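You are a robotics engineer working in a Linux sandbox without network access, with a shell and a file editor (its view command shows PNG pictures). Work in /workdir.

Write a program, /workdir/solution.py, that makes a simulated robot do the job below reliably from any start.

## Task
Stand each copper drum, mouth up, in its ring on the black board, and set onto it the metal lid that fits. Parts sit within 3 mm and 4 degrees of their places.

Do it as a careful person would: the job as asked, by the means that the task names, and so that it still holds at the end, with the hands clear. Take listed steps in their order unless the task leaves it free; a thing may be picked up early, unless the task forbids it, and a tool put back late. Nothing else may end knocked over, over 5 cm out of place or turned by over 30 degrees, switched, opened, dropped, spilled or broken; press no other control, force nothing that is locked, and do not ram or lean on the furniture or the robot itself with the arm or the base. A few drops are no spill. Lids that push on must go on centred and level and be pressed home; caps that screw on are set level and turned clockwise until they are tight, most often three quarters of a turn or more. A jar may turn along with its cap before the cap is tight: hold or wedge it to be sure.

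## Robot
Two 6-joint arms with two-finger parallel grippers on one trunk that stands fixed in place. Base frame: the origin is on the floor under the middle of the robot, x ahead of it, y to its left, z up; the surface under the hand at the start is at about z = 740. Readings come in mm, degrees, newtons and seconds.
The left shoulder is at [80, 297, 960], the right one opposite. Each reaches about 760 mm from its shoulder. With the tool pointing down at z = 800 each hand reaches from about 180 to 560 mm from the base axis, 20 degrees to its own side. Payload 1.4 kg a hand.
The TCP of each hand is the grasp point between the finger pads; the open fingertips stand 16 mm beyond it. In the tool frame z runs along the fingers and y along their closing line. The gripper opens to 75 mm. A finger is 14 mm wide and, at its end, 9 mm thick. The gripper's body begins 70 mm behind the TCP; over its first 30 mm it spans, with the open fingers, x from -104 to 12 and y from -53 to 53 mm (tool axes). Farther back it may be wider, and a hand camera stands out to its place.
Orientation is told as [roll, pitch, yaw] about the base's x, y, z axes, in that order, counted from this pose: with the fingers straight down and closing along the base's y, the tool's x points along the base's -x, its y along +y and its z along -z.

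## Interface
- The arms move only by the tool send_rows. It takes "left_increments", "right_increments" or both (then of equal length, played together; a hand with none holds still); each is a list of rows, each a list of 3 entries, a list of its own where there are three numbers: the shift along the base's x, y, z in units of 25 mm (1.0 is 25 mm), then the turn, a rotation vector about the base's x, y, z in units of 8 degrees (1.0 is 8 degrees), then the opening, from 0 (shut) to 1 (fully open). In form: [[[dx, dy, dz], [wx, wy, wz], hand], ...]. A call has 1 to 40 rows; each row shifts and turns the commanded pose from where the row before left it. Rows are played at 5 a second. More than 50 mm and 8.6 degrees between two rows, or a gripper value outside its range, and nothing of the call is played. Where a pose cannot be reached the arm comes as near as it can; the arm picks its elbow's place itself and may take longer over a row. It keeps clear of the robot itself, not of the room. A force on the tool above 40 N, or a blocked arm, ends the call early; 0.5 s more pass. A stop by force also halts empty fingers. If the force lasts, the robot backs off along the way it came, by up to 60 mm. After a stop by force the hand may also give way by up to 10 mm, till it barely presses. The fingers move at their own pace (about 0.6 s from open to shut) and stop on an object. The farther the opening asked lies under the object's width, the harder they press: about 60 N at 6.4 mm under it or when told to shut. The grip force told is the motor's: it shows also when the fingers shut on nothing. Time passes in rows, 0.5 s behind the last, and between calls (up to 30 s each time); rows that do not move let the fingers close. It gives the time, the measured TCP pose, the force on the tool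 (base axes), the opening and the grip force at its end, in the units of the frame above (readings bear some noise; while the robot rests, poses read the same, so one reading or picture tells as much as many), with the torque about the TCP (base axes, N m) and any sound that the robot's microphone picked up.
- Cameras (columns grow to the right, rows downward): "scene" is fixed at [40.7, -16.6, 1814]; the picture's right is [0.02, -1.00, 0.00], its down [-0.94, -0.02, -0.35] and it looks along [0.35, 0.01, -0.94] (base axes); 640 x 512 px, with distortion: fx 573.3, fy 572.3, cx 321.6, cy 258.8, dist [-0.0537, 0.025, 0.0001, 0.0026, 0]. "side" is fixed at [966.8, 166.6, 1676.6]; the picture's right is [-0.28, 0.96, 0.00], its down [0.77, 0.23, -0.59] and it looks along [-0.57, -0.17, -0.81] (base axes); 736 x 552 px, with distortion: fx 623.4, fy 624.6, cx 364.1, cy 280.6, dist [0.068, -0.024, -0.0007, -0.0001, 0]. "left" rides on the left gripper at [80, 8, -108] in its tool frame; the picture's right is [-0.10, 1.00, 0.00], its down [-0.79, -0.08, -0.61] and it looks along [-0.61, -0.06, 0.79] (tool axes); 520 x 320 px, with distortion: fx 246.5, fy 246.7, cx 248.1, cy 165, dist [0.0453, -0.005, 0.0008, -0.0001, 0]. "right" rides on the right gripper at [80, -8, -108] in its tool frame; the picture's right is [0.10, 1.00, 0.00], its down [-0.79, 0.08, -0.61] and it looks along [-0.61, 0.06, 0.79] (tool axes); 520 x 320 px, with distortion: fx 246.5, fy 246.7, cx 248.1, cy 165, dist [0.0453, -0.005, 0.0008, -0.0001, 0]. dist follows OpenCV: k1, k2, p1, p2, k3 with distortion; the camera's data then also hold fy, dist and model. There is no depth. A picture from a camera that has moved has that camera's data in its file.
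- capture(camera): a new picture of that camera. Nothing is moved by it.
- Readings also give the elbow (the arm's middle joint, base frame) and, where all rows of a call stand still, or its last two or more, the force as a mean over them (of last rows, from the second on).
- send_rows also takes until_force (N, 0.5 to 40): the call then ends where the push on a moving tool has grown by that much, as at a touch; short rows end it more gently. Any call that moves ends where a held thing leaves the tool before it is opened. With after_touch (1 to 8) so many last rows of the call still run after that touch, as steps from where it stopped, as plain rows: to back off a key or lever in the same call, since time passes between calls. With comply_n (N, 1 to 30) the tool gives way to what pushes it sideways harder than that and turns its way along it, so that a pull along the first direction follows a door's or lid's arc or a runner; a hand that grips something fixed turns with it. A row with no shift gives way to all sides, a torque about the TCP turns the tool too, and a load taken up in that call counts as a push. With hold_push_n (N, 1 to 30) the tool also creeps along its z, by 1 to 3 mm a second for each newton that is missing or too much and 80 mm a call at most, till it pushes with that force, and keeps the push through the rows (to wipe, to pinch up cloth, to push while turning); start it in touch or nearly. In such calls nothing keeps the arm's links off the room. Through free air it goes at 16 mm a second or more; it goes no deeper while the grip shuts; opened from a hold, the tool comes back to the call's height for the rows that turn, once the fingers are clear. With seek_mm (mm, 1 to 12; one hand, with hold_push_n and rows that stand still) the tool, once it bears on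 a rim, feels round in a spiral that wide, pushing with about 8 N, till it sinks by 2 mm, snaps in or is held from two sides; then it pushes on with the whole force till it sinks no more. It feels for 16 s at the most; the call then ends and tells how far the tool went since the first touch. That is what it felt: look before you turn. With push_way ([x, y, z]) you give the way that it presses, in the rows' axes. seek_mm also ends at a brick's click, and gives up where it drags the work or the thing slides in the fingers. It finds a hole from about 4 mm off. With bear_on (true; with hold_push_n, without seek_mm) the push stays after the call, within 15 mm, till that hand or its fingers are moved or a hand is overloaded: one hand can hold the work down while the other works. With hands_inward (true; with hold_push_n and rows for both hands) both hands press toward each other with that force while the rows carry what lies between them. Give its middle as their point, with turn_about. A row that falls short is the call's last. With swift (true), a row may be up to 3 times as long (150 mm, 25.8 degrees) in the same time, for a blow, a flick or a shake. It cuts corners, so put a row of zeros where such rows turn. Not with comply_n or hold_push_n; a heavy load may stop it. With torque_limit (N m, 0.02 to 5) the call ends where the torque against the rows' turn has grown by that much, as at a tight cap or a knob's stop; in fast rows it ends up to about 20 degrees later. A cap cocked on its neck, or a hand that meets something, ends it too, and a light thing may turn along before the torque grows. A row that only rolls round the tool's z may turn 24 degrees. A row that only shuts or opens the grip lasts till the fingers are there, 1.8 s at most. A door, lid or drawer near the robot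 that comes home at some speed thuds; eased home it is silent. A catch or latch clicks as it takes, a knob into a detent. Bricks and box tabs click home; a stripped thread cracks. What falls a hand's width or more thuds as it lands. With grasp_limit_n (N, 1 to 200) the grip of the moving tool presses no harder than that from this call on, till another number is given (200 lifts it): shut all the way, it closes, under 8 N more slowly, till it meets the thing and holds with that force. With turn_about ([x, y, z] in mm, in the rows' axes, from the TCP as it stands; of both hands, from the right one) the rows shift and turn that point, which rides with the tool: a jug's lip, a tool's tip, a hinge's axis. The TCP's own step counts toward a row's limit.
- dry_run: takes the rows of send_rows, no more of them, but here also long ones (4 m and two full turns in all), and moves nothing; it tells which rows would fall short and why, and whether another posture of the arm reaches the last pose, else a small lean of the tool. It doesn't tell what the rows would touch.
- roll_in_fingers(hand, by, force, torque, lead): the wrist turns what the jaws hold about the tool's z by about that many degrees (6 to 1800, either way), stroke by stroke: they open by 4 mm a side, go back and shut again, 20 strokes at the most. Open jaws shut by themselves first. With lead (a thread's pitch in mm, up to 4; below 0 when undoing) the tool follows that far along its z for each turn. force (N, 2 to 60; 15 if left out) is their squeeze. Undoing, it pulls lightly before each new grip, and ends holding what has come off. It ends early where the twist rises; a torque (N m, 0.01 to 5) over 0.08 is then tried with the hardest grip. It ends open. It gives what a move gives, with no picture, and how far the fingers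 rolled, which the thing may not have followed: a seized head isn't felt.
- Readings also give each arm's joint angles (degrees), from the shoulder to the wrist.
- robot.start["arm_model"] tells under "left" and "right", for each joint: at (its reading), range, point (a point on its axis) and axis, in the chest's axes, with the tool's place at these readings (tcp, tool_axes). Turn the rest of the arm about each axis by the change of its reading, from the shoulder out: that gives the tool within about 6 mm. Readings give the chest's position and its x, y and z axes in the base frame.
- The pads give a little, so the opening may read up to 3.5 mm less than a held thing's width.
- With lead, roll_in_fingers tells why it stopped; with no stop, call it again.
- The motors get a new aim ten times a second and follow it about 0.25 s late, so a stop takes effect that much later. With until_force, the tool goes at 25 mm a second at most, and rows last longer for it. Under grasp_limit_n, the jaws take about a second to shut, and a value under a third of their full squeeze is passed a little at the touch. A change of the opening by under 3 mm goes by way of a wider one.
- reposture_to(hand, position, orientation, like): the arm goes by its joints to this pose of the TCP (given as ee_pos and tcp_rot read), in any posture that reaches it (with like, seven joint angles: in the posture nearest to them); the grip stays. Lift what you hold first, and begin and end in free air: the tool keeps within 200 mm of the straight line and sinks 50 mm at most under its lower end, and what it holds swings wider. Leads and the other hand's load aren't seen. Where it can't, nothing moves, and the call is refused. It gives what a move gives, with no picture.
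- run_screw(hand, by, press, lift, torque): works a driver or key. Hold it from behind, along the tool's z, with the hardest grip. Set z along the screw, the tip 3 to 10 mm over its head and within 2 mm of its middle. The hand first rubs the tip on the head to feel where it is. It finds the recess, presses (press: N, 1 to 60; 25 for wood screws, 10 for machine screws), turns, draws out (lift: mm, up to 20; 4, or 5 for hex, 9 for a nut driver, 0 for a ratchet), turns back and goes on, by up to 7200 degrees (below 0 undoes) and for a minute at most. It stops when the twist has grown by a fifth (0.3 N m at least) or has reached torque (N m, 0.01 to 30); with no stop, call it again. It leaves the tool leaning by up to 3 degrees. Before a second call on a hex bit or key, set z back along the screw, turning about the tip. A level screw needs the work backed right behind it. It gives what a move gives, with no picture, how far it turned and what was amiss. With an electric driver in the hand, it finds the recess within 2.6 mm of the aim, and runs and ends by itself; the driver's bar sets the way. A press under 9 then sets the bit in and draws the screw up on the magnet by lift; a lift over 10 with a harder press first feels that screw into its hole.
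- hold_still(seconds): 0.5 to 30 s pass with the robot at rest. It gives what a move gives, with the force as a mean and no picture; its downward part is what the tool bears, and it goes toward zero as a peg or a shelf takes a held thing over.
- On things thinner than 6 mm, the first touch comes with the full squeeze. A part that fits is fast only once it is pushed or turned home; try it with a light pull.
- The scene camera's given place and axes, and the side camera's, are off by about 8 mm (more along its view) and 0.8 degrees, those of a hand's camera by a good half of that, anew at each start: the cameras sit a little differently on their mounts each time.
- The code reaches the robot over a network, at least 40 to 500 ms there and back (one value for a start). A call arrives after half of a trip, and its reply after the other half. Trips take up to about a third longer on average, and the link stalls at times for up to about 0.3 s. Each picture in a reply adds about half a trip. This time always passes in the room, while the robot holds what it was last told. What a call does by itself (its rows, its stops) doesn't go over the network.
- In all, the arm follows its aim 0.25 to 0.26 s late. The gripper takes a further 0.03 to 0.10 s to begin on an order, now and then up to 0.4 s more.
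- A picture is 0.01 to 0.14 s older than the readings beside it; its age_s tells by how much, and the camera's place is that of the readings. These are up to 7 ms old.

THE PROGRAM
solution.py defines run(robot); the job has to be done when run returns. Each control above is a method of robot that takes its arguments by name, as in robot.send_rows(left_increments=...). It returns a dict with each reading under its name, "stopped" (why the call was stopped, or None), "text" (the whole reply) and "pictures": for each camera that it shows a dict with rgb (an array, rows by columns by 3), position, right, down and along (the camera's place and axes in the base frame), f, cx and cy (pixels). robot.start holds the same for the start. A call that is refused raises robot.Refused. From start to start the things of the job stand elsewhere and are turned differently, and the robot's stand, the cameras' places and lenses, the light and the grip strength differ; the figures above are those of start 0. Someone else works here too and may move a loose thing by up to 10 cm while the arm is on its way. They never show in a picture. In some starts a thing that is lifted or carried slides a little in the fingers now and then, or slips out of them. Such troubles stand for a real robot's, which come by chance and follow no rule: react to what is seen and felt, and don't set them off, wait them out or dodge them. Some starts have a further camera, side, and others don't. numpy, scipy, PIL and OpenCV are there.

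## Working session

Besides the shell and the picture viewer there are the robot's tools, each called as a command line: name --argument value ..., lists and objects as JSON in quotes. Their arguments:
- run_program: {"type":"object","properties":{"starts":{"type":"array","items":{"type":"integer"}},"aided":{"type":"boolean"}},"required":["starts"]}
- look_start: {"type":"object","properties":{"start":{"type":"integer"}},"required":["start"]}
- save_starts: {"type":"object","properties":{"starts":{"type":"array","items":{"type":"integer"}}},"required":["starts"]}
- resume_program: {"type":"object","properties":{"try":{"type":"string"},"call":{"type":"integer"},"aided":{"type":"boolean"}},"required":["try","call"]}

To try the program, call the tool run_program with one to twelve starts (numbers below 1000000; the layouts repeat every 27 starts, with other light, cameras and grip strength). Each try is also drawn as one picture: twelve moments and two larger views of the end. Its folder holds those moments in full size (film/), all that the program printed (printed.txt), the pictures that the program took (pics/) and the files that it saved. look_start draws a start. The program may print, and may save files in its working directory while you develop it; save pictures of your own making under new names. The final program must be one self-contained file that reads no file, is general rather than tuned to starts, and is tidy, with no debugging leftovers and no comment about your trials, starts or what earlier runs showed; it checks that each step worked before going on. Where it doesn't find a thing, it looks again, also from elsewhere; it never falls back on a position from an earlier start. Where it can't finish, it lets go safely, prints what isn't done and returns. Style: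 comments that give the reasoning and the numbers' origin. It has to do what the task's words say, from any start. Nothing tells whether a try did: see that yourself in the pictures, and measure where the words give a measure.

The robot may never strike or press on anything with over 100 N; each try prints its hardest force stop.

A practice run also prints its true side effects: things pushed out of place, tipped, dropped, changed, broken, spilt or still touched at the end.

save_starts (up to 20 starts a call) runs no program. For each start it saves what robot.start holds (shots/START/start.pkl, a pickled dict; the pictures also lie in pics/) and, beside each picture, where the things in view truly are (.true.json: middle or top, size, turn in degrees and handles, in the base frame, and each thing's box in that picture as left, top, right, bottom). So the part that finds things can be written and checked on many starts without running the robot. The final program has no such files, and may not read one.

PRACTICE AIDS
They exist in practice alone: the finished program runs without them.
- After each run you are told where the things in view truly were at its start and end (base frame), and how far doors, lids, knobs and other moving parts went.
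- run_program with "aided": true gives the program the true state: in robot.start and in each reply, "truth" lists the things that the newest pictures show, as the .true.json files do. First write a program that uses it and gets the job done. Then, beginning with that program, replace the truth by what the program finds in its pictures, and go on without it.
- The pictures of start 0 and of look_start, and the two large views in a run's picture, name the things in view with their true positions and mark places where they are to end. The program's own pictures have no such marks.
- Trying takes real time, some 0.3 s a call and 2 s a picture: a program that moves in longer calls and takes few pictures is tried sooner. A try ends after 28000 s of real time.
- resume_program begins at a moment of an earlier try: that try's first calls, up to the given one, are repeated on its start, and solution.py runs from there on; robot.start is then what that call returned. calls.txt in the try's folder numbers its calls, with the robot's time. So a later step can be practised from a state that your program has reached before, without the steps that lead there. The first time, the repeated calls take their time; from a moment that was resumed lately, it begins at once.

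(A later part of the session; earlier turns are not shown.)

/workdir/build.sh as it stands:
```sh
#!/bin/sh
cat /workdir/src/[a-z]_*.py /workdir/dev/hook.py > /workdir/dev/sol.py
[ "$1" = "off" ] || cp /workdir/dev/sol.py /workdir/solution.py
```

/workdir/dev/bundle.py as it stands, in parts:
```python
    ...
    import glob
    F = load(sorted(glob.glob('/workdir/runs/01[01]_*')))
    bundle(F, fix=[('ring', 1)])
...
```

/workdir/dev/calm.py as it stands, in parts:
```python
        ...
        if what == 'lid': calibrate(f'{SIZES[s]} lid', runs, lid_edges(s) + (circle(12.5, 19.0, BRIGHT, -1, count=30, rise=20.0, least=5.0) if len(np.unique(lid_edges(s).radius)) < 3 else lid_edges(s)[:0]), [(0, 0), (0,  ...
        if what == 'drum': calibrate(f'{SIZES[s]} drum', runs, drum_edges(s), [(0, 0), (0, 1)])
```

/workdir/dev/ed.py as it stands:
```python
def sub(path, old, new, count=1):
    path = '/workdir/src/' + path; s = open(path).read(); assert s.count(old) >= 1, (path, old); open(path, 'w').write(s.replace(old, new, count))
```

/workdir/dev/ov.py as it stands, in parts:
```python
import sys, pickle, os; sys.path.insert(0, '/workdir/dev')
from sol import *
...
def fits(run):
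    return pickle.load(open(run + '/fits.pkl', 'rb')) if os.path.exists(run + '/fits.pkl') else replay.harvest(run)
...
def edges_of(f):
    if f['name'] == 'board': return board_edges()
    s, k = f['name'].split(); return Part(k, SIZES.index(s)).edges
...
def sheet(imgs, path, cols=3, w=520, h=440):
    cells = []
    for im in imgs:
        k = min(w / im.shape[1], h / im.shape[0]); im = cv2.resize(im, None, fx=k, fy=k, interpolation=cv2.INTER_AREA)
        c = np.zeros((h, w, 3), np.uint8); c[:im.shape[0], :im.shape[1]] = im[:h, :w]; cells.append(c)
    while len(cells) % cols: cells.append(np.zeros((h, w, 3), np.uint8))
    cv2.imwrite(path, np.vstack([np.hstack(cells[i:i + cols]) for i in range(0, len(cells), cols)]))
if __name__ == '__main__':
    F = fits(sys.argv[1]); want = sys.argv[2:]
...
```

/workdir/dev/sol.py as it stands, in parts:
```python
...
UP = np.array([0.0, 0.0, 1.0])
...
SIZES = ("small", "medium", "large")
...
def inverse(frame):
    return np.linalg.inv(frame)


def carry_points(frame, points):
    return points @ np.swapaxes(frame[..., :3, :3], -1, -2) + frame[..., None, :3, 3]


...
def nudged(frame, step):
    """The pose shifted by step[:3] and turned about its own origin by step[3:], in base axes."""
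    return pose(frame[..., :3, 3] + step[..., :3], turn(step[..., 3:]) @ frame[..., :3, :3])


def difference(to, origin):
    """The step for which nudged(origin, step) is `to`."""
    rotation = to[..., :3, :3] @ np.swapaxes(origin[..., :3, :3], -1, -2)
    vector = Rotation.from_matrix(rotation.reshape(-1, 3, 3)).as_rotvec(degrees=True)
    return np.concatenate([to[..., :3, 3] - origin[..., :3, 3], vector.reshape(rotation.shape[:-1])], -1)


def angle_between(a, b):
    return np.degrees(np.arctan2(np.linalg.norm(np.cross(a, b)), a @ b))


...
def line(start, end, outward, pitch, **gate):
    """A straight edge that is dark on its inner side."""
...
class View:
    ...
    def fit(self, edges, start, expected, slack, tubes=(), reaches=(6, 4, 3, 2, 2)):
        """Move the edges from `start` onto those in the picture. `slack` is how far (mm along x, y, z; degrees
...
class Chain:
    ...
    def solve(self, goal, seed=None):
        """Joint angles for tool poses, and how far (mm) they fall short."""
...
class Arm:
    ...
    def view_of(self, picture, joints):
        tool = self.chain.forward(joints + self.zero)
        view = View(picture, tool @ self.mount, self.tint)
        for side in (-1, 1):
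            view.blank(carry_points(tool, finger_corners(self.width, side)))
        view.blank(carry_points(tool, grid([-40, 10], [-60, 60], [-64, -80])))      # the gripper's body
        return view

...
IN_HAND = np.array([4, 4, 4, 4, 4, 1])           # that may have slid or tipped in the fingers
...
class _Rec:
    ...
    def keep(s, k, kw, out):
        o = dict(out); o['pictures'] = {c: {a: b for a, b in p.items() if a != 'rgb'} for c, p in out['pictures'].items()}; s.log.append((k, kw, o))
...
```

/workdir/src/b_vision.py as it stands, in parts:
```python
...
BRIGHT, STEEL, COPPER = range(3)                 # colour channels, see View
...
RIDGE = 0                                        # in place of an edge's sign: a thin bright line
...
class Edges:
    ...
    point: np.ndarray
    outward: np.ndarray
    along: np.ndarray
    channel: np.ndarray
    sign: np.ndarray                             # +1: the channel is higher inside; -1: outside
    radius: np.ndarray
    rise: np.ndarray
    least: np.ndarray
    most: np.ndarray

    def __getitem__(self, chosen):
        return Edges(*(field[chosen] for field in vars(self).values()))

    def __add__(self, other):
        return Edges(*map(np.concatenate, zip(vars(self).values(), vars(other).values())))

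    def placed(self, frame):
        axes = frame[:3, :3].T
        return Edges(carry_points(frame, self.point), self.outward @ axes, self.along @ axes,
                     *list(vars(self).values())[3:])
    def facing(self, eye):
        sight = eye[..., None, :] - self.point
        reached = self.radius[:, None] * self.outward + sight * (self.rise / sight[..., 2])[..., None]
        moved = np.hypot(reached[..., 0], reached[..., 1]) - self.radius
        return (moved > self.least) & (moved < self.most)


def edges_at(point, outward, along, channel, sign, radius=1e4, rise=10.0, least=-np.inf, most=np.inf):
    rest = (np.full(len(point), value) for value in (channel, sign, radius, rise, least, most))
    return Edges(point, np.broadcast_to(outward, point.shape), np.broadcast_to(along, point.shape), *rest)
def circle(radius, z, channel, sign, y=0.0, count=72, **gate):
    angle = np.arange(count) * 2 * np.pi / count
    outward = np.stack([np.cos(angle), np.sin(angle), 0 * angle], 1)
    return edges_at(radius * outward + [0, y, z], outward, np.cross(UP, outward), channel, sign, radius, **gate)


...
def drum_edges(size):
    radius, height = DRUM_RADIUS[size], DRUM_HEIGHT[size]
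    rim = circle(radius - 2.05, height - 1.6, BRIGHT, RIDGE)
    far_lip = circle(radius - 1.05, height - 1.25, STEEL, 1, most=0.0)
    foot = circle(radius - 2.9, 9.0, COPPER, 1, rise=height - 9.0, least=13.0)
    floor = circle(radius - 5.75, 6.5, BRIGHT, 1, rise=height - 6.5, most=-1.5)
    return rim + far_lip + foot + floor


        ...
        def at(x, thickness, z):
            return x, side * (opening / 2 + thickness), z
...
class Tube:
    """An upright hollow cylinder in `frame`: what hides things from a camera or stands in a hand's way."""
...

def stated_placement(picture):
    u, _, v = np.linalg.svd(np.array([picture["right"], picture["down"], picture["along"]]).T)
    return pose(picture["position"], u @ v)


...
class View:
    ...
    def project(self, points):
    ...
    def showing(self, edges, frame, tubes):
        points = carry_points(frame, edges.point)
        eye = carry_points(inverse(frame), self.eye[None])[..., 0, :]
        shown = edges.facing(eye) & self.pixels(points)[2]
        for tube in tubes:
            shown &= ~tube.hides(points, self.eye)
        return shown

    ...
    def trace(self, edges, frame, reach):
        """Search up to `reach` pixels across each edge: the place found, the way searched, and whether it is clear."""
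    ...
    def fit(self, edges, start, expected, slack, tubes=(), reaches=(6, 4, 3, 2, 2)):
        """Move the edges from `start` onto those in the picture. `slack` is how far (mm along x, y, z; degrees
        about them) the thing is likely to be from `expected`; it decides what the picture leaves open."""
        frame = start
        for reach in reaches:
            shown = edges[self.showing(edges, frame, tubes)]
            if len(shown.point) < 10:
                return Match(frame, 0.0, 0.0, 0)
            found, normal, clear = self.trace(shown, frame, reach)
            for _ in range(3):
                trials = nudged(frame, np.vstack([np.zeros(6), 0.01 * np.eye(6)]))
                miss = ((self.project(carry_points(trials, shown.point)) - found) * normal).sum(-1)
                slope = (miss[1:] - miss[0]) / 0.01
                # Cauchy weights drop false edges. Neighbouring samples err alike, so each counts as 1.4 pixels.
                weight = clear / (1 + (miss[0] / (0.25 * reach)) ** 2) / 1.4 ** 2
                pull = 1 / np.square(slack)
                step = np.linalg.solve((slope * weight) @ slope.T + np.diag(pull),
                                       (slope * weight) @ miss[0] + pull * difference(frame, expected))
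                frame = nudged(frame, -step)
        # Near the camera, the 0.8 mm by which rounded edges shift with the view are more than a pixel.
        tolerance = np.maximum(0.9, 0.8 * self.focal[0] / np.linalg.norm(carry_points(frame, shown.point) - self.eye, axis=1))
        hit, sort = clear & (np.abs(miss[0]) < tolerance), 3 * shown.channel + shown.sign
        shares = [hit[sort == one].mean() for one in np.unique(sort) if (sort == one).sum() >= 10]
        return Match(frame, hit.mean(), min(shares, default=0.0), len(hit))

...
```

```bash
cd /workdir && awk '/PLAN small drum left/{f=1} /PLAN medium drum/{f=0} f' runs/011_start8/printed.txt | cut -c1-170; grep drum /tmp/a.txt /tmp/b.txt | grep insp | cut -c16-
```

```text
[ 33 p 13] PLAN small drum left [389.4 161.3 740. ] [ -8.5 -44.5  48. ] lean 0 -20.0 -10.0 0.2 [368.9  -3.7 748. ] True
[ 34 p 13]       mv l [366.2 122.4 905. ] len 477.14 err [ 0.1 -0.2 -1.1  0.2  0.3  0.3] F [-7.2, 5.6, -2.3]
[ 35 p 13]       mv l [366.2 122.4 848. ] len 55.89 err [-1.1  0.2 -1.8  0.2  0.2  0.2] F [0.4, 0.8, 2.1]
[ 36 p 14]   see small drum 0.91 0.98 132 [ 0.8  0.2 -2.2  0.3 -0.1  0. ]
[ 36 p 14]   miss [  1.9   0.4 -60.7]
[ 37 p 14]       mv l [367.  122.2 813.6] len 32.72 err [ 0.   0.2 -0.4  0.1  0.2  0.1] F [0.8, 0.5, 1.2]
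[ 38 p 15]   see small drum 0.83 0.91 127 [-0.4 -0.2  0.4  0.1  0.1  0. ]
[ 38 p 15]   miss [ -0.1   0.6 -27.1]
[ 39 p 15]       mv l [366.7 122.1 786. ] len 27.09 err [-0.2  0.6  0.1  0.   0.  -0. ] F [-0.2, 0.1, 2.0]
[ 40 p 16]   see small drum 0.81 0.9 129 [-0.8 -0.   0.9  0.2  0.4  0. ]
[ 40 p 16]   miss [0.2 0.9 1. ]
[ 41 p 16]   shut 5.1
[ 42 p 16]       mv l [366.1 123.3 814.9] len 30.0 err [ 0.4 -0.7 -1.2 -0.1 -0.3 -0.1] F [-0.1, 0.5, -4.2]
[ 43 p 17]   held 0.86 0.96 113 5.1 [ 1.1 -1.2  0.9 -0.2  0.  -0. ] tcp in part [-10.  -43.   45.9]
[ 44 p 17]       mv l [366.4 122.8 832.7] len 19.26 err [ 0.4 -0.6 -0.2 -0.1 -0.1 -0.1] F [0.9, 0.4, -5.5]
[ 45 p 17] STOPPED stopped in row 10 (left hand): the held thing left the tool; the commanded pose is now the measured one
A step did not work: the left arm stopped in row 10 (left hand): the held thing left the tool; the commanded pose is now the measured one.
[ 48 p 17]       mv l [351.6 -44.4 887.2] len 40.0 err [-0.6  1.3 -1.2  0.4  0.4  0. ] F [-3.7, 3.4, -3.4]
[ 49 p 17]       mv l [351.  -43.1 905. ] len 19.0 err [-0.9  0.2  0.6 -0.  -0.1 -0.1] F [-6.6, 6.7, -1.8]
[ 50 p 17]       mv l [ 137.3  538.  1000. ] len 625.75 err [ 0.2 -2.1  0.8  0.   0.2 -0.2] F [2.7, 4.1, 1.4]
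[ 52 p 18]   confirm small lid 0.94 [-0.   0.   0.1  0.1 -0.1 -0. ]
[ 52 p 18]   confirm medium lid 0.94 [-0.  0.  0.  0.  0. -0.]
[ 52 p 18]   confirm large lid 0.94 [ 0.1 -0.  -0.7  0.1  0.1  0. ]
[ 52 p 18]   confirm medium drum 0.94 [-0.   0.  -1.4 -0.2  0.2  0. ]
[ 52 p 18]   confirm large drum 0.94 [-0.1 -0.  -1.1 -0.   0.4  0. ]
[ 53 p 19]   found small drum 0.92 [ 505.1 -285.9  737.2] 23.85
[ 53 p 19] PLAN small drum right [ 505.1 -285.9  737.2] [ -8.5 -44.5  48. ] lean 0 -40.0 10.0 23.8 [368.9  -3.7 748. ] True
[ 54 p 19]       mv r [ 432.8 -294.6  905. ] len 396.38 err [-0.6 -3.8 -3.8 -0.4  0.3 -0.2] F [0.5, -0.4, 2.0]
[ 55 p 19]       mv r [ 432.8 -294.6  828.9] len 72.4 err [ 1.1 -2.8 -3.  -0.3  0.4 -0.2] F [-0.3, -1.1, 2.1]
[ 56 p 20]   see small drum 0.1 0.15 95 [-7.5 -1.7 -6.9 -0.1  0.1 -0. ]
A step did not work: the small drum is not where it was seen.
[ 57 p 20]       mv r [ 434.2 -298.2  905. ] len 78.88 err [ 0.6  1.1 -1.7  0.3  0.1 -0. ] F [-2.1, -1.9, -3.6]
[ 58 p 20]       mv r [ 137.2 -537.6 1000. ] len 394.73 err [ 1.8 -0.4  0.3 -0.3  0.   0.2] F [0.7, 1.4, -2.5]
[ 60 p 21]   confirm small lid 0.94 [-0.   0.   0.1  0.1 -0.  -0. ]
[ 60 p 21]   confirm medium lid 0.94 [-0.   0.   0.1  0.   0.  -0. ]
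[ 60 p 21]   confirm large lid 0.94 [ 0.1 -0.  -0.7  0.1  0.1  0. ]
[ 60 p 21]   confirm medium drum 0.94 [-0.1 -0.1 -1.2 -0.2  0.2  0. ]
[ 60 p 21]   confirm large drum 0.94 [-0.1 -0.  -1.  -0.1  0.4  0. ]
[ 61 p 22]   found small drum 0.82 [ 505.1 -285.8  737.5] 23.97
[ 61 p 22] PLAN small drum right [ 505.1 -285.8  737.5] [ -8.5 -44.5  48. ] lean 0 -40.0 10.0 33.8 [368.9  -3.7 748. ] True
[ 62 p 22]       mv r [ 432.6 -294.6  905. ] len 394.21 err [-2.7  1.3 -2.6 -0.1  0.3 -0.1] F [-1.2, -0.5, 2.0]
[ 63 p 22]       mv r [ 432.6 -294.6  829.1] len 73.38 err [-1.5  0.5 -0.8  0.1  0.4 -0.1] F [-0.5, 0.8, 2.8]
[ 64 p 23]   see small drum 0.12 0.14 107 [-13.   -3.2  -2.5  -0.2   0.1  -0.1]
A step did not work: the small drum is not where it was seen.
[ 65 p 23]       mv r [ 431.5 -294.8  905. ] len 76.19 err [-0.7  0.5  0.5  0.3 -0.1  0.2] F [-1.3, 0.6, -2.4]
[ 66 p 23]       mv r [ 137.2 -537.6 1000. ] len 392.87 err [ 0.8  0.5  2.5 -0.2 -0.2 -0. ] F [1.3, -0.3, -2.0]
[ 68 p 24]   confirm small lid 0.94 [-0.   0.  -0.1  0.1 -0.   0. ]
[ 68 p 24]   confirm medium lid 0.94 [-0. -0. -0.  0.  0.  0.]
[ 68 p 24]   confirm large lid 0.94 [ 0.1 -0.  -0.6  0.1  0.1  0. ]
[ 68 p 24]   confirm medium drum 0.94 [-0.1 -0.1 -1.  -0.2  0.2  0. ]
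[ 68 p 24]   confirm large drum 0.94 [-0.1 -0.  -1.  -0.1  0.4  0. ]
[ 69 p 25]   found small drum 0.81 [368.2  -4.2 748.8] 0.84
[ 69 p 25] PLAN small drum right [368.2  -4.2 748.8] [ -8.5 -44.5  48. ] lean 0 40.0 10.0 0.2 [368.9  -3.7 748. ] True
[ 70 p 25]       mv r [390.9 -42.3 905. ] len 564.89 err [ 0.5  1.5  2.9  0.1 -0.4  0.3] F [3.2, 1.5, 1.3]
[ 71 p 25]       mv r [390.9 -42.3 857.2] len 50.72 err [-1.2 -0.7 -0.1  0.2 -0.1 -0. ] F [1.1, 1.6, 2.0]
[ 72 p 26]   board 1.0 134 [ 0.8  1.7  1.6  0.2  0.1 -0.2]
[ 72 p 26]   INSPECT small drum 0.87 [-0.1  0.7 -0.9] 0.2 at [368.9  -3.7 748. ]
[ 73 p 26]       mv r [389.4 -42.7 905. ] len 47.59 err [ 0.1 -1.5  2.9  0.1 -0.1 -0. ] F [-1.8, -0.5, -2.6]
[ 74 p 26]       mv r [ 137.2 -537.6 1000. ] len 561.78 err [-0.3  0.3  0.6  0.3 -0.1 -0.1] F [2.2, -2.5, 1.7]
[ 76 p 27]   confirm small lid 0.94 [ 0.   0.  -0.   0.1 -0.   0. ]
[ 76 p 27]   confirm medium lid 0.94 [-0.   0.   0.1  0.   0.  -0. ]
[ 76 p 27]   confirm large lid 0.94 [ 0.1 -0.  -0.7  0.1  0.1  0. ]
[ 76 p 27]   confirm small drum 0.79 [-0.5 -0.8  0.1 -0.5  0.3  0. ]
[ 76 p 27]   confirm medium drum 0.94 [ 0.   0.  -1.4 -0.2  0.2  0. ]
[ 76 p 27]   confirm large drum 0.94 [-0.1 -0.  -0.9 -0.1  0.4  0. ]
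start1 55 small drum   insp old [-0.6 -1.1 -0.6] 0.1 new [-1.2 -0.5  0.3] 0.2 score 0.84
start1 92 medium drum  insp old [ 0.5  0.7 -0.9] 0.3 new [-0.2  0.7  0.1] 0.2 score 0.85
start1 133 large drum   insp old [-0.2  0.0 -0.9] 0.2 new [-0.8 -0.6  0.1] 0.3 score 0.82
start5 65 small drum   insp old [-0.2 -1.0 -0.7] 0.1 new [-1.1 -0.5  0.3] 0.1 score 0.92
start5 120 medium drum  insp old [ 0.7 -0.1 -0.7] 0.2 new [ 0.2 -0.5  0.1] 0.1 score 0.86
start5 169 large drum   insp old [ 0.9 -0.5  0.1] 0.3 new [ 0.5 -0.5  0.4] 0.2 score 0.75
start2 54 small drum   insp old [ 0.1 -0.0 -0.6] 0.1 new [-0.6  0.5  0.4] 0.2 score 0.84
start2 162 medium drum  insp old [ 0.9 -0.2 -0.6] 0.1 new [ 0.2 -0.1  0.3] 0.1 score 0.89
start2 212 large drum   insp old [ 1.2 -0.4 -0.2] 0.5 new [ 0.9 -0.5  0.0] 0.3 score 0.69
start3 73 small drum   insp old [ 1.5 -1.5 -0.7] 0.1 new [ 0.6 -1.7  0.3] 0.3 score 0.89
start3 112 medium drum  insp old [ 1.2  0.0 -0.1] 0.3 new [ 0.4 -0.2  0.6] 0.4 score 0.89
start3 150 large drum   insp old [-0.7 -0.3 -0.9] 0.4 new [-1.5 -0.2 -0.1] 0.3 score 0.82
start4 54 small drum   insp old [ 0.7 -0.7 -0.7] 0.1 new [ 0.0 -0.1  0.2] 0.2 score 0.83
start4 120 medium drum  insp old [ 1.3 -0.4 -0.5] 0.2 new [ 0.8 -0.8  0.3] 0.2 score 0.81
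start4 171 large drum   insp old [ 0.4 -0.7 -0.4] 0.2 new [-0.4 -1.1  0.5] 0.2 score 0.70
start6 56 small drum   insp old [ 2.0  0.2 -0.9] 0.4 new [ 1.5 -0.6  0.1] 0.2 score 0.76
start6 82 medium drum  insp old [ 0.2 -1.3  0.2] 0.6 new [-0.2 -0.9  0.5] 0.4 score 0.88
start6 129 large drum   insp old [ 1.5  1.5 -1.0] 0.4 new [ 1.2  0.7  0.3] 0.4 score 0.74
start7 58 small drum   insp old [-0.4 -0.4 -0.6] 0.3 new [-1.0  0.2  0.4] 0.3 score 0.85
start7 123 medium drum  insp old [-0.6 -0.3 -0.9] 0.2 new [-1.3 -0.8  0.1] 0.3 score 0.87
start7 150 large drum   insp old [-0.6  1.2 -0.6] 0.5 new [-1.2  1.0  0.3] 0.3 score 0.78
start8 72 small drum   insp old [-0.1  0.7 -0.9] 0.2 new [-0.5 -0.2  0.3] 0.1 score 0.87
start8 117 medium drum  insp old [ 1.8 -0.3 -0.2] 0.3 new [ 1.0 -0.4  0.4] 0.4 score 0.79
start8 152 large drum   insp old [ 0.3  0.4 -0.0] 0.4 new [-0.0  0.3  0.1] 0.3 score 0.74
```

```bash
cd /workdir && for s in 2 7; do awk '/PLAN medium drum left/{f=1} /PLAN medium drum right/{exit} f' runs/011_start$s/printed.txt | grep -v confirm | cut -c1-170; done; awk '/104 p 34/{f=1} /124 p 39/{exit} f' runs/011_start2/printed.txt | cut -c1-170
```

```text
[ 58 p 22] PLAN medium drum left [657.4 110.1 740. ] [-0.8 51.5 56. ] lean 35 10.0 -30.0 32.3 [380. 130. 740.] False
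[ 59 p 22]       mv l [613.8 154.7 905. ] len 617.25 err [-1.  -0.5  1.5  0.   0.1 -0.2] F [-8.0, 4.0, -1.6]
[ 60 p 22]       mv l [613.8 154.7 845.1] len 61.39 err [0.2 1.3 1.1 0.  0.  0.2] F [0.9, -1.2, 1.7]
[ 61 p 23]   see medium drum 0.5 0.57 159 [ 3.2  2.3 -1.9 -0.  -0.3  0. ]
[ 61 p 23]   miss [  0.7  -0.6 -64.5]
[ 62 p 23]       mv l [634.7 160.3 816.9] len 36.48 err [ 5.1 -3.3  7.1 -0.4 -1.4 -0.3] F [-0.3, 0.0, 1.5]
[ 63 p 23]       mv l [634.7 160.3 816.9] len 9.3 err [-4.   1.1 -4.   0.4  0.8 -0. ] F [3.6, -0.7, 1.4]
[ 64 p 23]       mv l [634.7 160.3 816.9] len 5.79 err [-0.1 -0.6 -1.2 -0.1  0.2 -0. ] F [-5.9, 2.4, 0.2]
[ 65 p 24]   see medium drum 0.51 0.61 140 [-2.6  0.9  2.8  0.3 -0.2  0. ]
[ 65 p 24]   miss [  0.7  -2.  -23.7]
[ 66 p 24]       mv l [647.9 163.7 797.1] len 23.8 err [-1.9  0.5 -0.1  0.2  0.   0. ] F [-14.5, 2.7, 0.3]
[ 67 p 25]   see medium drum 0.46 0.55 142 [ 2.5 -0.7 -2.  -1.7 -0.  -0. ]
A step did not work: the medium drum is not where it was seen.
[ 68 p 25]       mv l [645.7 163.9 905. ] len 107.66 err [-1.3  2.2 -5.6  0.4  0.9  0.1] F [0.2, -0.3, -2.4]
[ 69 p 25]       mv l [ 137.3  537.8 1000. ] len 636.74 err [ 1.1  0.3  2.7  0.6 -0.3 -0. ] F [2.5, 4.3, 2.3]
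[ 71 p 26]   found medium drum 0.83 [657.2 109.8 740. ] 0.0
[ 71 p 26] PLAN medium drum left [657.2 109.8 740. ] [ -0.8 -51.5  56. ] lean 35 -50.0 -40.0 32.4 [380. 130. 740.] False
[ 72 p 26]       mv l [595.1 103.7 905. ] len 638.13 err [-3.   0.7 -5.4  0.2  1.   0.1] F [-8.0, 2.6, -1.0]
[ 73 p 26]       mv l [595.1 103.7 845.1] len 54.52 err [-1.7 -1.6 -1.5  0.   0.6 -0.1] F [0.7, 0.6, 2.0]
[ 74 p 27]   see medium drum 0.59 0.7 145 [-0.7 -2.1 -3.4 -0.2  0.8  0. ]
[ 74 p 27]   miss [  1.5  -2.3 -62.2]
[ 75 p 27]       mv l [607.4  87.7 816.2] len 34.32 err [ 0.6 -0.5  0.2 -0.  -0.1 -0.3] F [-9.0, 3.7, -0.5]
[ 76 p 28]   see medium drum 0.54 0.65 136 [ 0.3 -0.6  0.9 -1.4 -0.3  0. ]
[ 76 p 28]   miss [ -0.6  -1.2 -26.4]
[ 77 p 28]       mv l [617.4  76.1 794.6] len 26.48 err [-1.6  0.   0.9  0.2  0.   0. ] F [-6.8, 2.6, 1.3]
[ 78 p 29]   see medium drum 0.5 0.62 135 [ 0.2 -0.2  0.9 -0.1 -0.1  0. ]
[ 78 p 29]   miss [ 1.2 -2.  -1. ]
[ 79 p 29]   shut 4.2
[ 80 p 29]       mv l [616.2  76.  824.1] len 30.0 err [-4.7  1.6 -4.3  0.4  1.5  0.1] F [-2.2, 1.0, -6.0]
[ 81 p 30]   held 0.52 0.67 123 4.0 [-3.5 -1.7 -1.  -0.5  0.7 -0. ] tcp in part [ -1.4 -50.7  56.4]
[ 82 p 30]       mv l [610.8  77.4 884.1] len 63.82 err [-2.7 -0.   0.6 -0.2  0.7  0.1] F [12.8, -3.5, -3.7]
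[ 83 p 30]       mv l [346.4  92.1 884.1] len 262.23 err [-5.7  1.9 -0.1 -0.2  1.1 -0.1] F [5.2, -1.0, -3.5]
[ 84 p 30]       mv l [346.4  92.1 821.4] len 62.85 err [-8.1  3.6 -7.   0.9  2.1 -0.2] F [1.3, 0.0, -0.5]
[ 85 p 31]   held 0.53 0.67 115 3.8 [ 1.2 -2.1 -1.4 -2.2 -2.   0. ] tcp in part [ -0.7 -50.2  57.5]
[ 86 p 31]       mv l [347.   92.1 800.5] len 17.26 err [-3.4  1.  -2.2  0.1  0.9 -0.1] F [-4.2, 3.0, -0.8]
[ 87 p 31]       mv l [347.   92.1 800.5] len 4.15 err [-2.2  0.1  0.5 -0.2  0.5 -0.1] F [0.0, 0.2, -6.5]
[ 88 p 31]       mv l [344.8  92.3 797. ] len 4.0 err [-1.5  1.4  0.3  0.2  0.1 -0.1] F [-2.4, 1.9, 0.5]
[ 89 p 31]       mv l [344.8  92.3 793. ] len 4.8 err [-1.6  0.5  4.2  0.   0.1 -0.1] F [-3.7, 3.2, 4.5]
[ 90 p 31]       mv l [344.8  92.3 789. ] len 8.36 err [-0.8  1.4  8.1  0.   0.   0.1] F [-5.1, 2.4, 10.0]
[ 93 p 31]       mv l [327.7 106.7 831.6] len 40.0 err [ 3.2 -2.4  5.  -0.7 -1.1 -0.1] F [1.9, -1.8, -0.9]
[ 94 p 31]       mv l [330.8 104.4 905. ] len 68.42 err [ 1.   0.6  1.7 -0.2 -0.4 -0.3] F [-1.4, 0.6, -0.6]
[ 95 p 31]       mv l [ 137.3  537.8 1000. ] len 483.59 err [ 0.6 -0.1 -1.7 -0.1  0.5 -0.2] F [-0.5, -4.2, -2.2]
[ 62 p 22] PLAN medium drum left [603.3  17.1 740. ] [-0.8 51.5 56. ] lean 35 -10.0 -40.0 30.7 [410.  40. 740.] False
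[ 63 p 22]       mv l [577.6  73.9 905. ] len 646.64 err [-1.3  0.8 -0.4  0.1  0.3  0.1] F [-6.9, 3.5, -0.3]
[ 64 p 22]       mv l [577.6  73.9 845.1] len 59.49 err [-0.9 -0.3  0.8 -0.   0.1  0.3] F [0.5, -0.3, 1.9]
[ 65 p 23]   see medium drum 0.55 0.61 156 [ 3.9 -0.9 -0.   0.  -0.4  0. ]
[ 65 p 23]   miss [  2.9  -0.2 -63.8]
[ 66 p 23]       mv l [599.1  69.8 818.9] len 35.92 err [-0.7 -4.   0.3 -0.4 -0.1 -0.2] F [-8.4, 3.2, 0.0]
[ 67 p 23]       mv l [599.1  69.8 818.9] len 4.03 err [ 0.3  0.  -0.1  0.  -0.  -0.3] F [-4.7, 1.6, 0.2]
[ 68 p 24]   see medium drum 0.54 0.61 147 [ 0.7  1.6  0.3 -2.8  0.2  0. ]
[ 68 p 24]   miss [ -1.2  -5.8 -30. ]
[ 69 p 24]       mv l [616.   71.4 793.8] len 30.55 err [-1.2 -0.7  0.1 -0.   0.  -0.1] F [-7.3, 2.5, 1.2]
[ 70 p 25]   see medium drum 0.42 0.52 142 [-0.5  0.4  0.1  0.7  0.  -0. ]
A step did not work: the medium drum is not where it was seen.
[ 71 p 25]       mv l [614.3  70.6 905. ] len 110.82 err [ 1.9  0.1  2.  -0.4 -0.2 -0.1] F [1.5, -1.0, -1.6]
[ 72 p 25]       mv l [ 137.3  537.9 1000. ] len 675.55 err [ 0.1 -2.6  1.9  0.3 -0.1 -0. ] F [2.3, 2.8, 1.2]
[ 74 p 26]   found medium drum 0.79 [603.1  16.8 740. ] 0.0
[ 74 p 26] PLAN medium drum left [603.1  16.8 740. ] [ -0.8 -51.5  56. ] lean 35 -40.0 -40.0 30.7 [410.  40. 740.] False
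[ 75 p 26]       mv l [543.  -0. 905.] len 678.64 err [-1.4  0.2 -2.7 -0.1  0.4  0.1] F [-4.1, 3.0, -0.5]
[ 76 p 26]       mv l [543.   -0.  845.1] len 57.17 err [-1.4  0.7 -1.5  0.2  0.5  0.2] F [1.0, 0.2, 1.7]
[ 77 p 27]   see medium drum 0.59 0.65 146 [ 1.1 -1.7  0.5 -1.5 -0.4  0. ]
[ 77 p 27]   miss [  2.6  -2.3 -59.6]
[ 78 p 27]       mv l [557.6 -11.5 819.8] len 31.79 err [-0.8  1.9 -0.8  0.2  0.2  0. ] F [-6.5, 2.9, 0.5]
[ 79 p 27]       mv l [557.6 -11.5 819.8] len 2.22 err [-0.7 -0.9 -1.   0.   0.1 -0. ] F [-6.2, 3.5, 0.4]
[ 80 p 28]   see medium drum 0.51 0.6 136 [-0.2 -0.1  0.7 -0.2 -0.1  0. ]
[ 80 p 28]   miss [  1.   -1.6 -26.9]
[ 81 p 28]       mv l [569.8 -22.3 798.1] len 26.98 err [ 0.1  1.1  0.5 -0.  -0.   0.2] F [-9.2, 5.6, 0.2]
[ 82 p 29]   see medium drum 0.49 0.61 130 [-0.7 -0.9  0.1 -0.  -0.1  0. ]
[ 82 p 29]   miss [ 0.5  1.1 -1.4]
[ 83 p 29]   shut 4.0
[ 84 p 29]       mv l [569.8 -21.6 828.8] len 30.0 err [-3.6  0.8 -2.6  0.1  1.2  0.1] F [1.7, -0.2, -4.9]
[ 85 p 30]   held 0.59 0.72 116 4.0 [-0.3  0.1 -2.4 -0.7  0.4 -0. ] tcp in part [ -1.5 -51.1  58.5]
[ 86 p 30]       mv l [376.    1.8 831.6] len 190.7 err [-4.   1.4  0.5 -0.3  1.2  0. ] F [4.3, -3.3, -4.4]
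[ 87 p 30]       mv l [376.    1.8 823.5] len 9.63 err [-5.6  3.  -5.7  0.7  1.8  0. ] F [0.5, 0.8, 0.1]
[ 88 p 31]   held 0.52 0.67 115 4.0 [-0.2  0.8  0.6  0.4 -0.6 -0. ] tcp in part [ -0.6 -50.9  58.6]
[ 89 p 31]       mv l [376.8   1.5 801.6] len 18.33 err [-1.6 -0.8  0.3 -0.2  0.4 -0.4] F [-0.4, -1.2, -0.3]
[ 90 p 31]       mv l [375.2   0.7 797.8] len 4.0 err [ 0.5 -0.9  3.  -0.3 -0.5  0. ] F [-2.0, 0.9, 1.9]
[ 91 p 31]       mv l [375.2   0.7 793.8] len 7.05 err [ 3.5 -3.8  6.3 -0.8 -0.8 -0.2] F [-5.0, 4.2, 2.7]
[ 94 p 31]       mv l [361.7  11.  833.2] len 40.0 err [ 2.2 -0.2  3.9 -0.4 -0.9  0.2] F [2.6, -1.3, -1.8]
[ 95 p 31]       mv l [363.8  10.8 905. ] len 67.93 err [ 0.3 -0.2  1.4 -0.3 -0.3  0.1] F [-0.6, 0.4, -3.2]
[ 96 p 31]       mv l [ 137.3  537.9 1000. ] len 581.54 err [ 0.7 -0.9  2.2  0.5 -0.1 -0.6] F [1.6, -0.3, -2.3]
[104 p 34]   confirm small lid 0.94 [ 0.  -0.  -0.1  0.   0.   0. ]
[104 p 34]   confirm medium lid 0.94 [ 0.  -0.  -0.4  0.1  0.   0. ]
[104 p 34]   confirm large lid 0.94 [-0.1  0.  -0.7  0.1  0.1  0. ]
[104 p 34]   confirm small drum 0.76 [-0.5 -0.2  1.4 -0.4  0.1 -0. ]
[104 p 34]   confirm large drum 0.93 [-0.1 -0.1 -0.6 -0.1  0.3  0. ]
[104 p 34]   found medium drum 0.88 [451.  193.8 740. ] 0.0
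[104 p 34] PLAN medium drum left [451.  193.8 740. ] [-8.5 51.5 56. ] lean 0 -20.0 40.0 8.1 [ 379.8 -128.   748. ] True
[105 p 34]       mv l [460.6 245.1 905. ] len 446.31 err [-1.4 -0.4  0.4 -0.5  0.2 -0.1] F [-1.7, 1.7, -0.8]
[106 p 34]       mv l [460.6 245.1 856. ] len 49.42 err [ 1.2  0.1  0.2  0.  -0.2 -0.1] F [0.4, -0.1, 2.0]
[107 p 35]   see medium drum 0.9 0.96 142 [-2.6  0.6 -3.4  0.7  0.9  0. ]
[107 p 35]   miss [ -1.3   1.4 -62.9]
[108 p 35]       mv l [459.2 244.6 821. ] len 35.0 err [-0.   0.8 -0.3  0.1 -0.5 -0.1] F [0.5, 0.2, 2.0]
[109 p 36]   see medium drum 0.83 0.91 133 [ 0.3 -0.   0.9 -0.   0.2  0. ]
[109 p 36]   miss [  1.2   0.2 -26.9]
[110 p 36]       mv l [459.3 244.9 793.9] len 26.92 err [-1.5  0.8 -1.2  0.1  0.1  0.4] F [-0.5, -0.5, 1.9]
[111 p 36]       mv l [459.3 244.9 793.9] len 2.04 err [-0.8 -0.5 -2.   0.   0.3 -0.2] F [0.7, 0.3, 1.0]
[112 p 36]       mv l [459.3 244.9 793.9] len 2.21 err [-0.5  0.7 -0.4  0.   0.3  0.1] F [-0.8, -0.4, -3.0]
[113 p 37]   see medium drum 0.76 0.84 131 [ 0.3  1.3  1.4 -0.2  0.4  0. ]
[113 p 37]   miss [ 0.9 -1.2  1.5]
[114 p 37]   shut 4.2
[115 p 37]       mv l [461.  245.  824.9] len 30.0 err [ 2.   0.7  4.6  0.4 -0.8 -0.1] F [0.8, -0.2, -2.2]
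[116 p 38]   held 0.14 0.23 120 0.0 [ -5.5  15.5 -13.3  -0.6   4.3   0. ] tcp in part [-3.7 35.2 69.2]
A step did not work: the medium drum is not to be seen in the hand.
[117 p 38] STOPPED stopped in row 1 (left hand): the held thing left the tool; the commanded pose is now the measured one
[120 p 38]       mv l [463.1 245.2 869.4] len 40.0 err [-1.8  0.4 -2.5  0.   0.5 -0.1] F [0.0, -0.2, -2.9]
[121 p 38]       mv l [461.2 245.6 905. ] len 38.12 err [-0.7  0.3 -1.3 -0.   0.   0.1] F [-1.2, -0.1, -1.2]
[122 p 38]       mv l [ 137.3  537.8 1000. ] len 446.0 err [ 0.8 -0.1  2.   0.2 -0.3 -0.1] F [1.8, 3.2, 2.0]
```

```bash
cd /workdir && export OMP_NUM_THREADS=1 && python3 dev/ov.py runs/011_start7 65:drum 70:drum 82:drum 88:drum && cp /tmp/m.png /tmp/m1.png && python3 dev/ov.py runs/011_start8 52:"small drum" 53:"small drum" && cp /tmp/m.png /tmp/m2.png
```

```text
(no output)
```

View /tmp/m1.png

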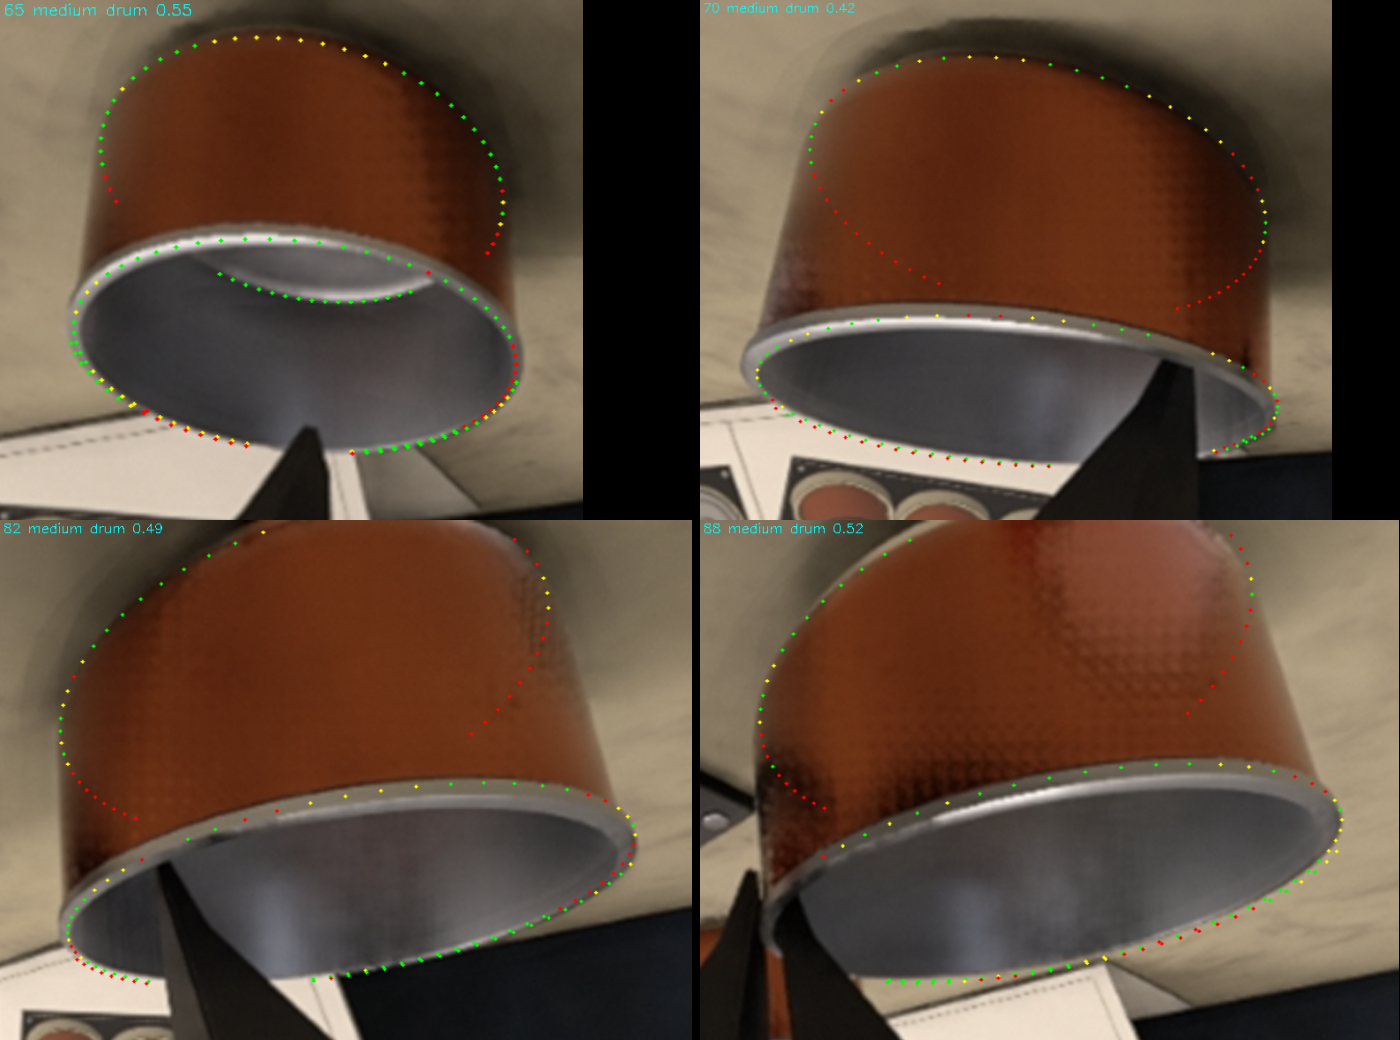

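View /tmp/m2.png

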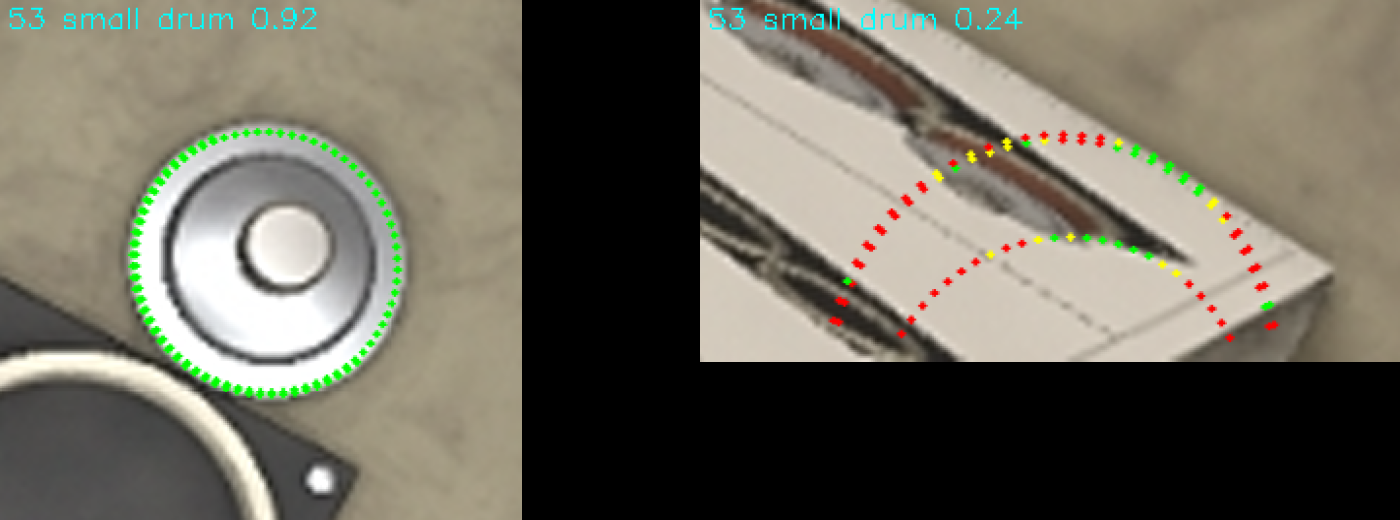

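```bash
cd /workdir && export OMP_NUM_THREADS=1 && cp -r src src_v2 && PYTHONPATH=dev python3 - <<'E'
from ed import sub
f='b_vision.py'
sub(f,'''    most: np.ndarray

    def __getitem__''','''    most: np.ndarray
    girth: np.ndarray                            # the radius to which the edge is rounded

    def __getitem__''')
sub(f,'''        return (moved > self.least) & (moved < self.most)


def edges_at(point, outward, along, channel, sign, radius=1e4, rise=10.0, least=-np.inf, most=np.inf):
    rest = (np.full(len(point), value) for value in (channel, sign, radius, rise, least, most))''','''        through = (self.least > 0) & ((sight * self.outward).sum(-1) < 0)      # in at one wall, out at the other
        return (moved > self.least) & (moved < self.most) & ~through

    def outline(self, eye):
        """The points moved round the rounded edges to where the line of sight grazes them."""
        grazed = np.cross(self.along, eye - self.point)
        grazed /= np.linalg.norm(grazed, axis=1, keepdims=True)
        return replace(self, point=self.point + self.girth[:, None] * (grazed - self.outward))


def edges_at(point, outward, along, channel, sign, radius=1e4, rise=10.0, least=-np.inf, most=np.inf, girth=0.0):
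    rest = (np.full(len(point), value) for value in (channel, sign, radius, rise, least, most, girth))''')
sub(f,'''    rim = circle(radius - 2.05, height - 1.6, BRIGHT, RIDGE)
    far_lip = circle(radius - 1.05, height - 1.25, STEEL, 1, most=0.0)''','''    rim = circle(radius - 2.05, height - 1.6, BRIGHT, RIDGE, least=-15.0, most=15.0)
    near_lip = circle(radius - 0.2, height - 1.7, COPPER, -1, least=4.0, girth=1.6)
    far_lip = circle(radius - 0.9, height - 1.55, STEEL, 1, most=0.0, girth=1.0)''')
sub(f,'return rim + far_lip + foot + floor','return rim + near_lip + far_lip + foot + floor')
sub(f,'''            shown = edges[self.showing(edges, frame, tubes)]
            if len(shown.point) < 10:''','''            shown = edges[self.showing(edges, frame, tubes)].outline(carry_points(inverse(frame), self.eye[None])[0])
            if len(shown.point) < 10:''')
E
./build.sh off
cat > dev/cald.py <<'E'
"""Per-family (dr, dz, girth) of the drums from all hand pictures, poses free."""
import sys, glob; sys.path.insert(0, '/workdir/dev')
from sol import *
import ov
np.set_printoptions(suppress=True, linewidth=200, precision=2)
runs = sorted(glob.glob('/workdir/runs/01[01]_*'))
F = [f for r in runs for f in ov.fits(r) if 'drum' in f['name'] and f['share'] > 0.5 and ('left' in f['file'] or 'right' in f['file']) and 'see' in f['stack']]
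def slant(f):
    e = carry_points(inverse(f['pose']), f['placement'][None, :3, 3])[0] - [0, 0, 55]; return angle_between(e, UP)
low = [f for f in F if slant(f) > 56]; rest = [f for f in F if slant(f) <= 56]
F = low + rest[::max(1, len(rest) // 70)]; print(len(low), len(F))
E = {f'{SIZES[s]} drum': drum_edges(s) for s in range(3)}
keys = list(dict.fromkeys(zip(E['small drum'].channel, E['small drum'].sign))); fam = np.array([keys.index(k) for k in zip(E['small drum'].channel, E['small drum'].sign)]); n = len(keys)
V = [ov.view_of(f) for f in F]; P = [f['pose'] for f in F]; par = np.zeros((n, 3)); prior = np.full((n, 3), 1 / 2.0 ** 2)
prior[keys.index((BRIGHT, RIDGE))] = 1e5; prior[keys.index((BRIGHT, 1))] = 1e5
for reach in (6, 4, 3, 3, 3):
    H = np.diag(prior.ravel()); g = prior.ravel() * par.ravel(); keep = []; stats = np.zeros((2, n, 4))
    for f, v, p in zip(F, V, P):
        e = E[f['name']]; m = replace(e, point=e.point + par[fam, :1] * e.outward + par[fam, 1:2] * UP, girth=e.girth + par[fam, 2])
        sh = v.showing(m, p, [Tube(*t) for t in f['tubes']]); eye = carry_points(inverse(p), v.eye[None])[0]; s0 = m[sh]; s = s0.outline(eye)
        found, normal, clear = v.trace(s, p, reach)
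        res = lambda pts, fr: ((v.project(carry_points(fr, pts)) - found) * normal).sum(-1)
        r0 = res(s.point, p); Jp = ((res(s.point, nudged(p, 0.01 * np.eye(6))) - r0) / 0.01).T
        Jm = np.zeros((len(r0), n, 3)); rows = np.arange(len(r0))
        Jm[rows, fam[sh], 0] = (res(s.point + .01 * s.outward, p) - r0) / .01
        Jm[rows, fam[sh], 1] = (res(s.point + .01 * UP, p) - r0) / .01
        Jm[rows, fam[sh], 2] = (res(replace(s0, girth=s0.girth + .01).outline(eye).point, p) - r0) / .01
        Jm = Jm.reshape(len(r0), -1); w = clear / (1 + (r0 / (0.3 * reach)) ** 2)
        pull = 1 / np.array([20, 20, 20, 3, 3, 1.]) ** 2
        A = (Jp.T * w) @ Jp + np.diag(pull); B = (Jp.T * w) @ Jm; b = (Jp.T * w) @ r0 + pull * difference(p, f['pose'])
        H += (Jm.T * w) @ Jm - B.T @ np.linalg.solve(A, B); g += (Jm.T * w) @ r0 - B.T @ np.linalg.solve(A, b); keep.append((A, B, b))
        np.add.at(stats[int(slant(f) > 56)], fam[sh], np.c_[np.ones(len(r0)), clear, clear & (np.abs(r0) < 1.3), clear * np.minimum(r0 ** 2, 4)])
    d = -np.linalg.solve(H, g); par += d.reshape(n, 3)
    P = [nudged(p, -np.linalg.solve(A, b + B @ d)) for p, (A, B, b) in zip(P, keep)]
sd = np.sqrt(np.diag(np.linalg.inv(H))).reshape(n, 3)
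for i, k in enumerate(keys):
    print([int(x) for x in k], par[i], '±', sd[i], *[f'| n {t[0]:.0f} clear {t[1] / (t[0] + 1e-9):.2f} hit {t[2] / (t[0] + 1e-9):.2f} rms {np.sqrt(t[3] / (t[1] + 1e-9)):.2f}' for t in stats[:, i]])
E
python3 dev/cald.py
```

```text
21 110
[0, 0] [0. 0. 0.] ± [0. 0. 0.] | n 4216 clear 0.96 hit 0.82 rms 0.80 | n 748 clear 0.88 hit 0.58 rms 1.19
[2, -1] [-0.88 -3.64 -5.21] ± [0.17 0.53 0.84] | n 632 clear 0.99 hit 0.84 rms 0.87 | n 530 clear 0.83 hit 0.66 rms 0.97
[1, 1] [ 0.3  -0.58 -0.42] ± [0.04 0.16 0.26] | n 2718 clear 0.98 hit 0.93 rms 0.54 | n 620 clear 0.75 hit 0.64 rms 0.86
[2, 1] [0.02 2.8  9.15] ± [0.08 0.38 0.89] | n 1270 clear 0.95 hit 0.89 rms 0.61 | n 516 clear 0.97 hit 0.90 rms 0.66
[0, 1] [-0. -0. -0.] ± [0. 0. 0.] | n 2439 clear 1.00 hit 1.00 rms 0.23 | n 132 clear 0.99 hit 0.95 rms 0.60
```

```bash
cd /workdir && export OMP_NUM_THREADS=1 && cat > dev/refit.py <<'E'
"""refit.py RUN call[:name]... : draw the fit with the current model"""
import sys; sys.path.insert(0, '/workdir/dev')
from sol import *
import ov
COL = {(0, 0): (255, 255, 255), (2, -1): (255, 0, 255), (1, 1): (255, 200, 0), (2, 1): (0, 200, 255), (0, 1): (0, 255, 0), (0, -1): (0, 255, 0)}
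def refit(f, slack=IN_HAND):
    v = ov.view_of(f); e = ov.edges_of(f); tubes = [Tube(*t) for t in f['tubes']]
    return v, e, tubes, v.fit(e, f['pose'], f['pose'], slack, tubes)
def draw(f, S=3):
    v, e, tubes, m = refit(f); frame = m.pose
    e = e[v.showing(e, frame, tubes)].outline(carry_points(inverse(frame), v.eye[None])[0])
    img = cv2.resize(cv2.imread(f['file']), None, fx=S, fy=S, interpolation=cv2.INTER_CUBIC)
    P = v.project(carry_points(frame, e.point)); found, n, clear = v.trace(e, frame, 3)
    q = lambda p: tuple(np.rint((p + .5) * S * 4 - 2).astype(int))
    for p, g, c, ch, sg in zip(P, found, clear, e.channel, e.sign):
        cv2.circle(img, q(p), 5, COL[ch, sg] if c else (0, 0, 255), -1, cv2.LINE_AA, 2)
        if c: cv2.line(img, q(p), q(g), (0, 0, 0), 1, cv2.LINE_AA, 2)
    lo = np.maximum((P.min(0) - 15) * S, 0).astype(int); hi = ((P.max(0) + 15) * S).astype(int)
    img = img[lo[1]:hi[1], lo[0]:hi[0]].copy()
    cv2.putText(img, f"{f['call']} {f['name']} {f['share']:.2f}>{m.share:.2f} {difference(frame, f['pose'])}", (3, 14), 0, .5, (255, 255, 0), 1)
    return img
if __name__ == '__main__':
    F = ov.fits(sys.argv[1]); want = sys.argv[2:]
    sel = [f for w in want for f in F if f['call'] == int(w.split(':')[0]) and (':' not in w or w.split(':')[1] in f['name'])]
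    ov.sheet([draw(f) for f in sel], '/tmp/m.png', cols=2, w=760, h=560)
E
python3 dev/refit.py runs/011_start7 65:drum 70:drum 82:drum 88:drum
```

```text
(no output)
```

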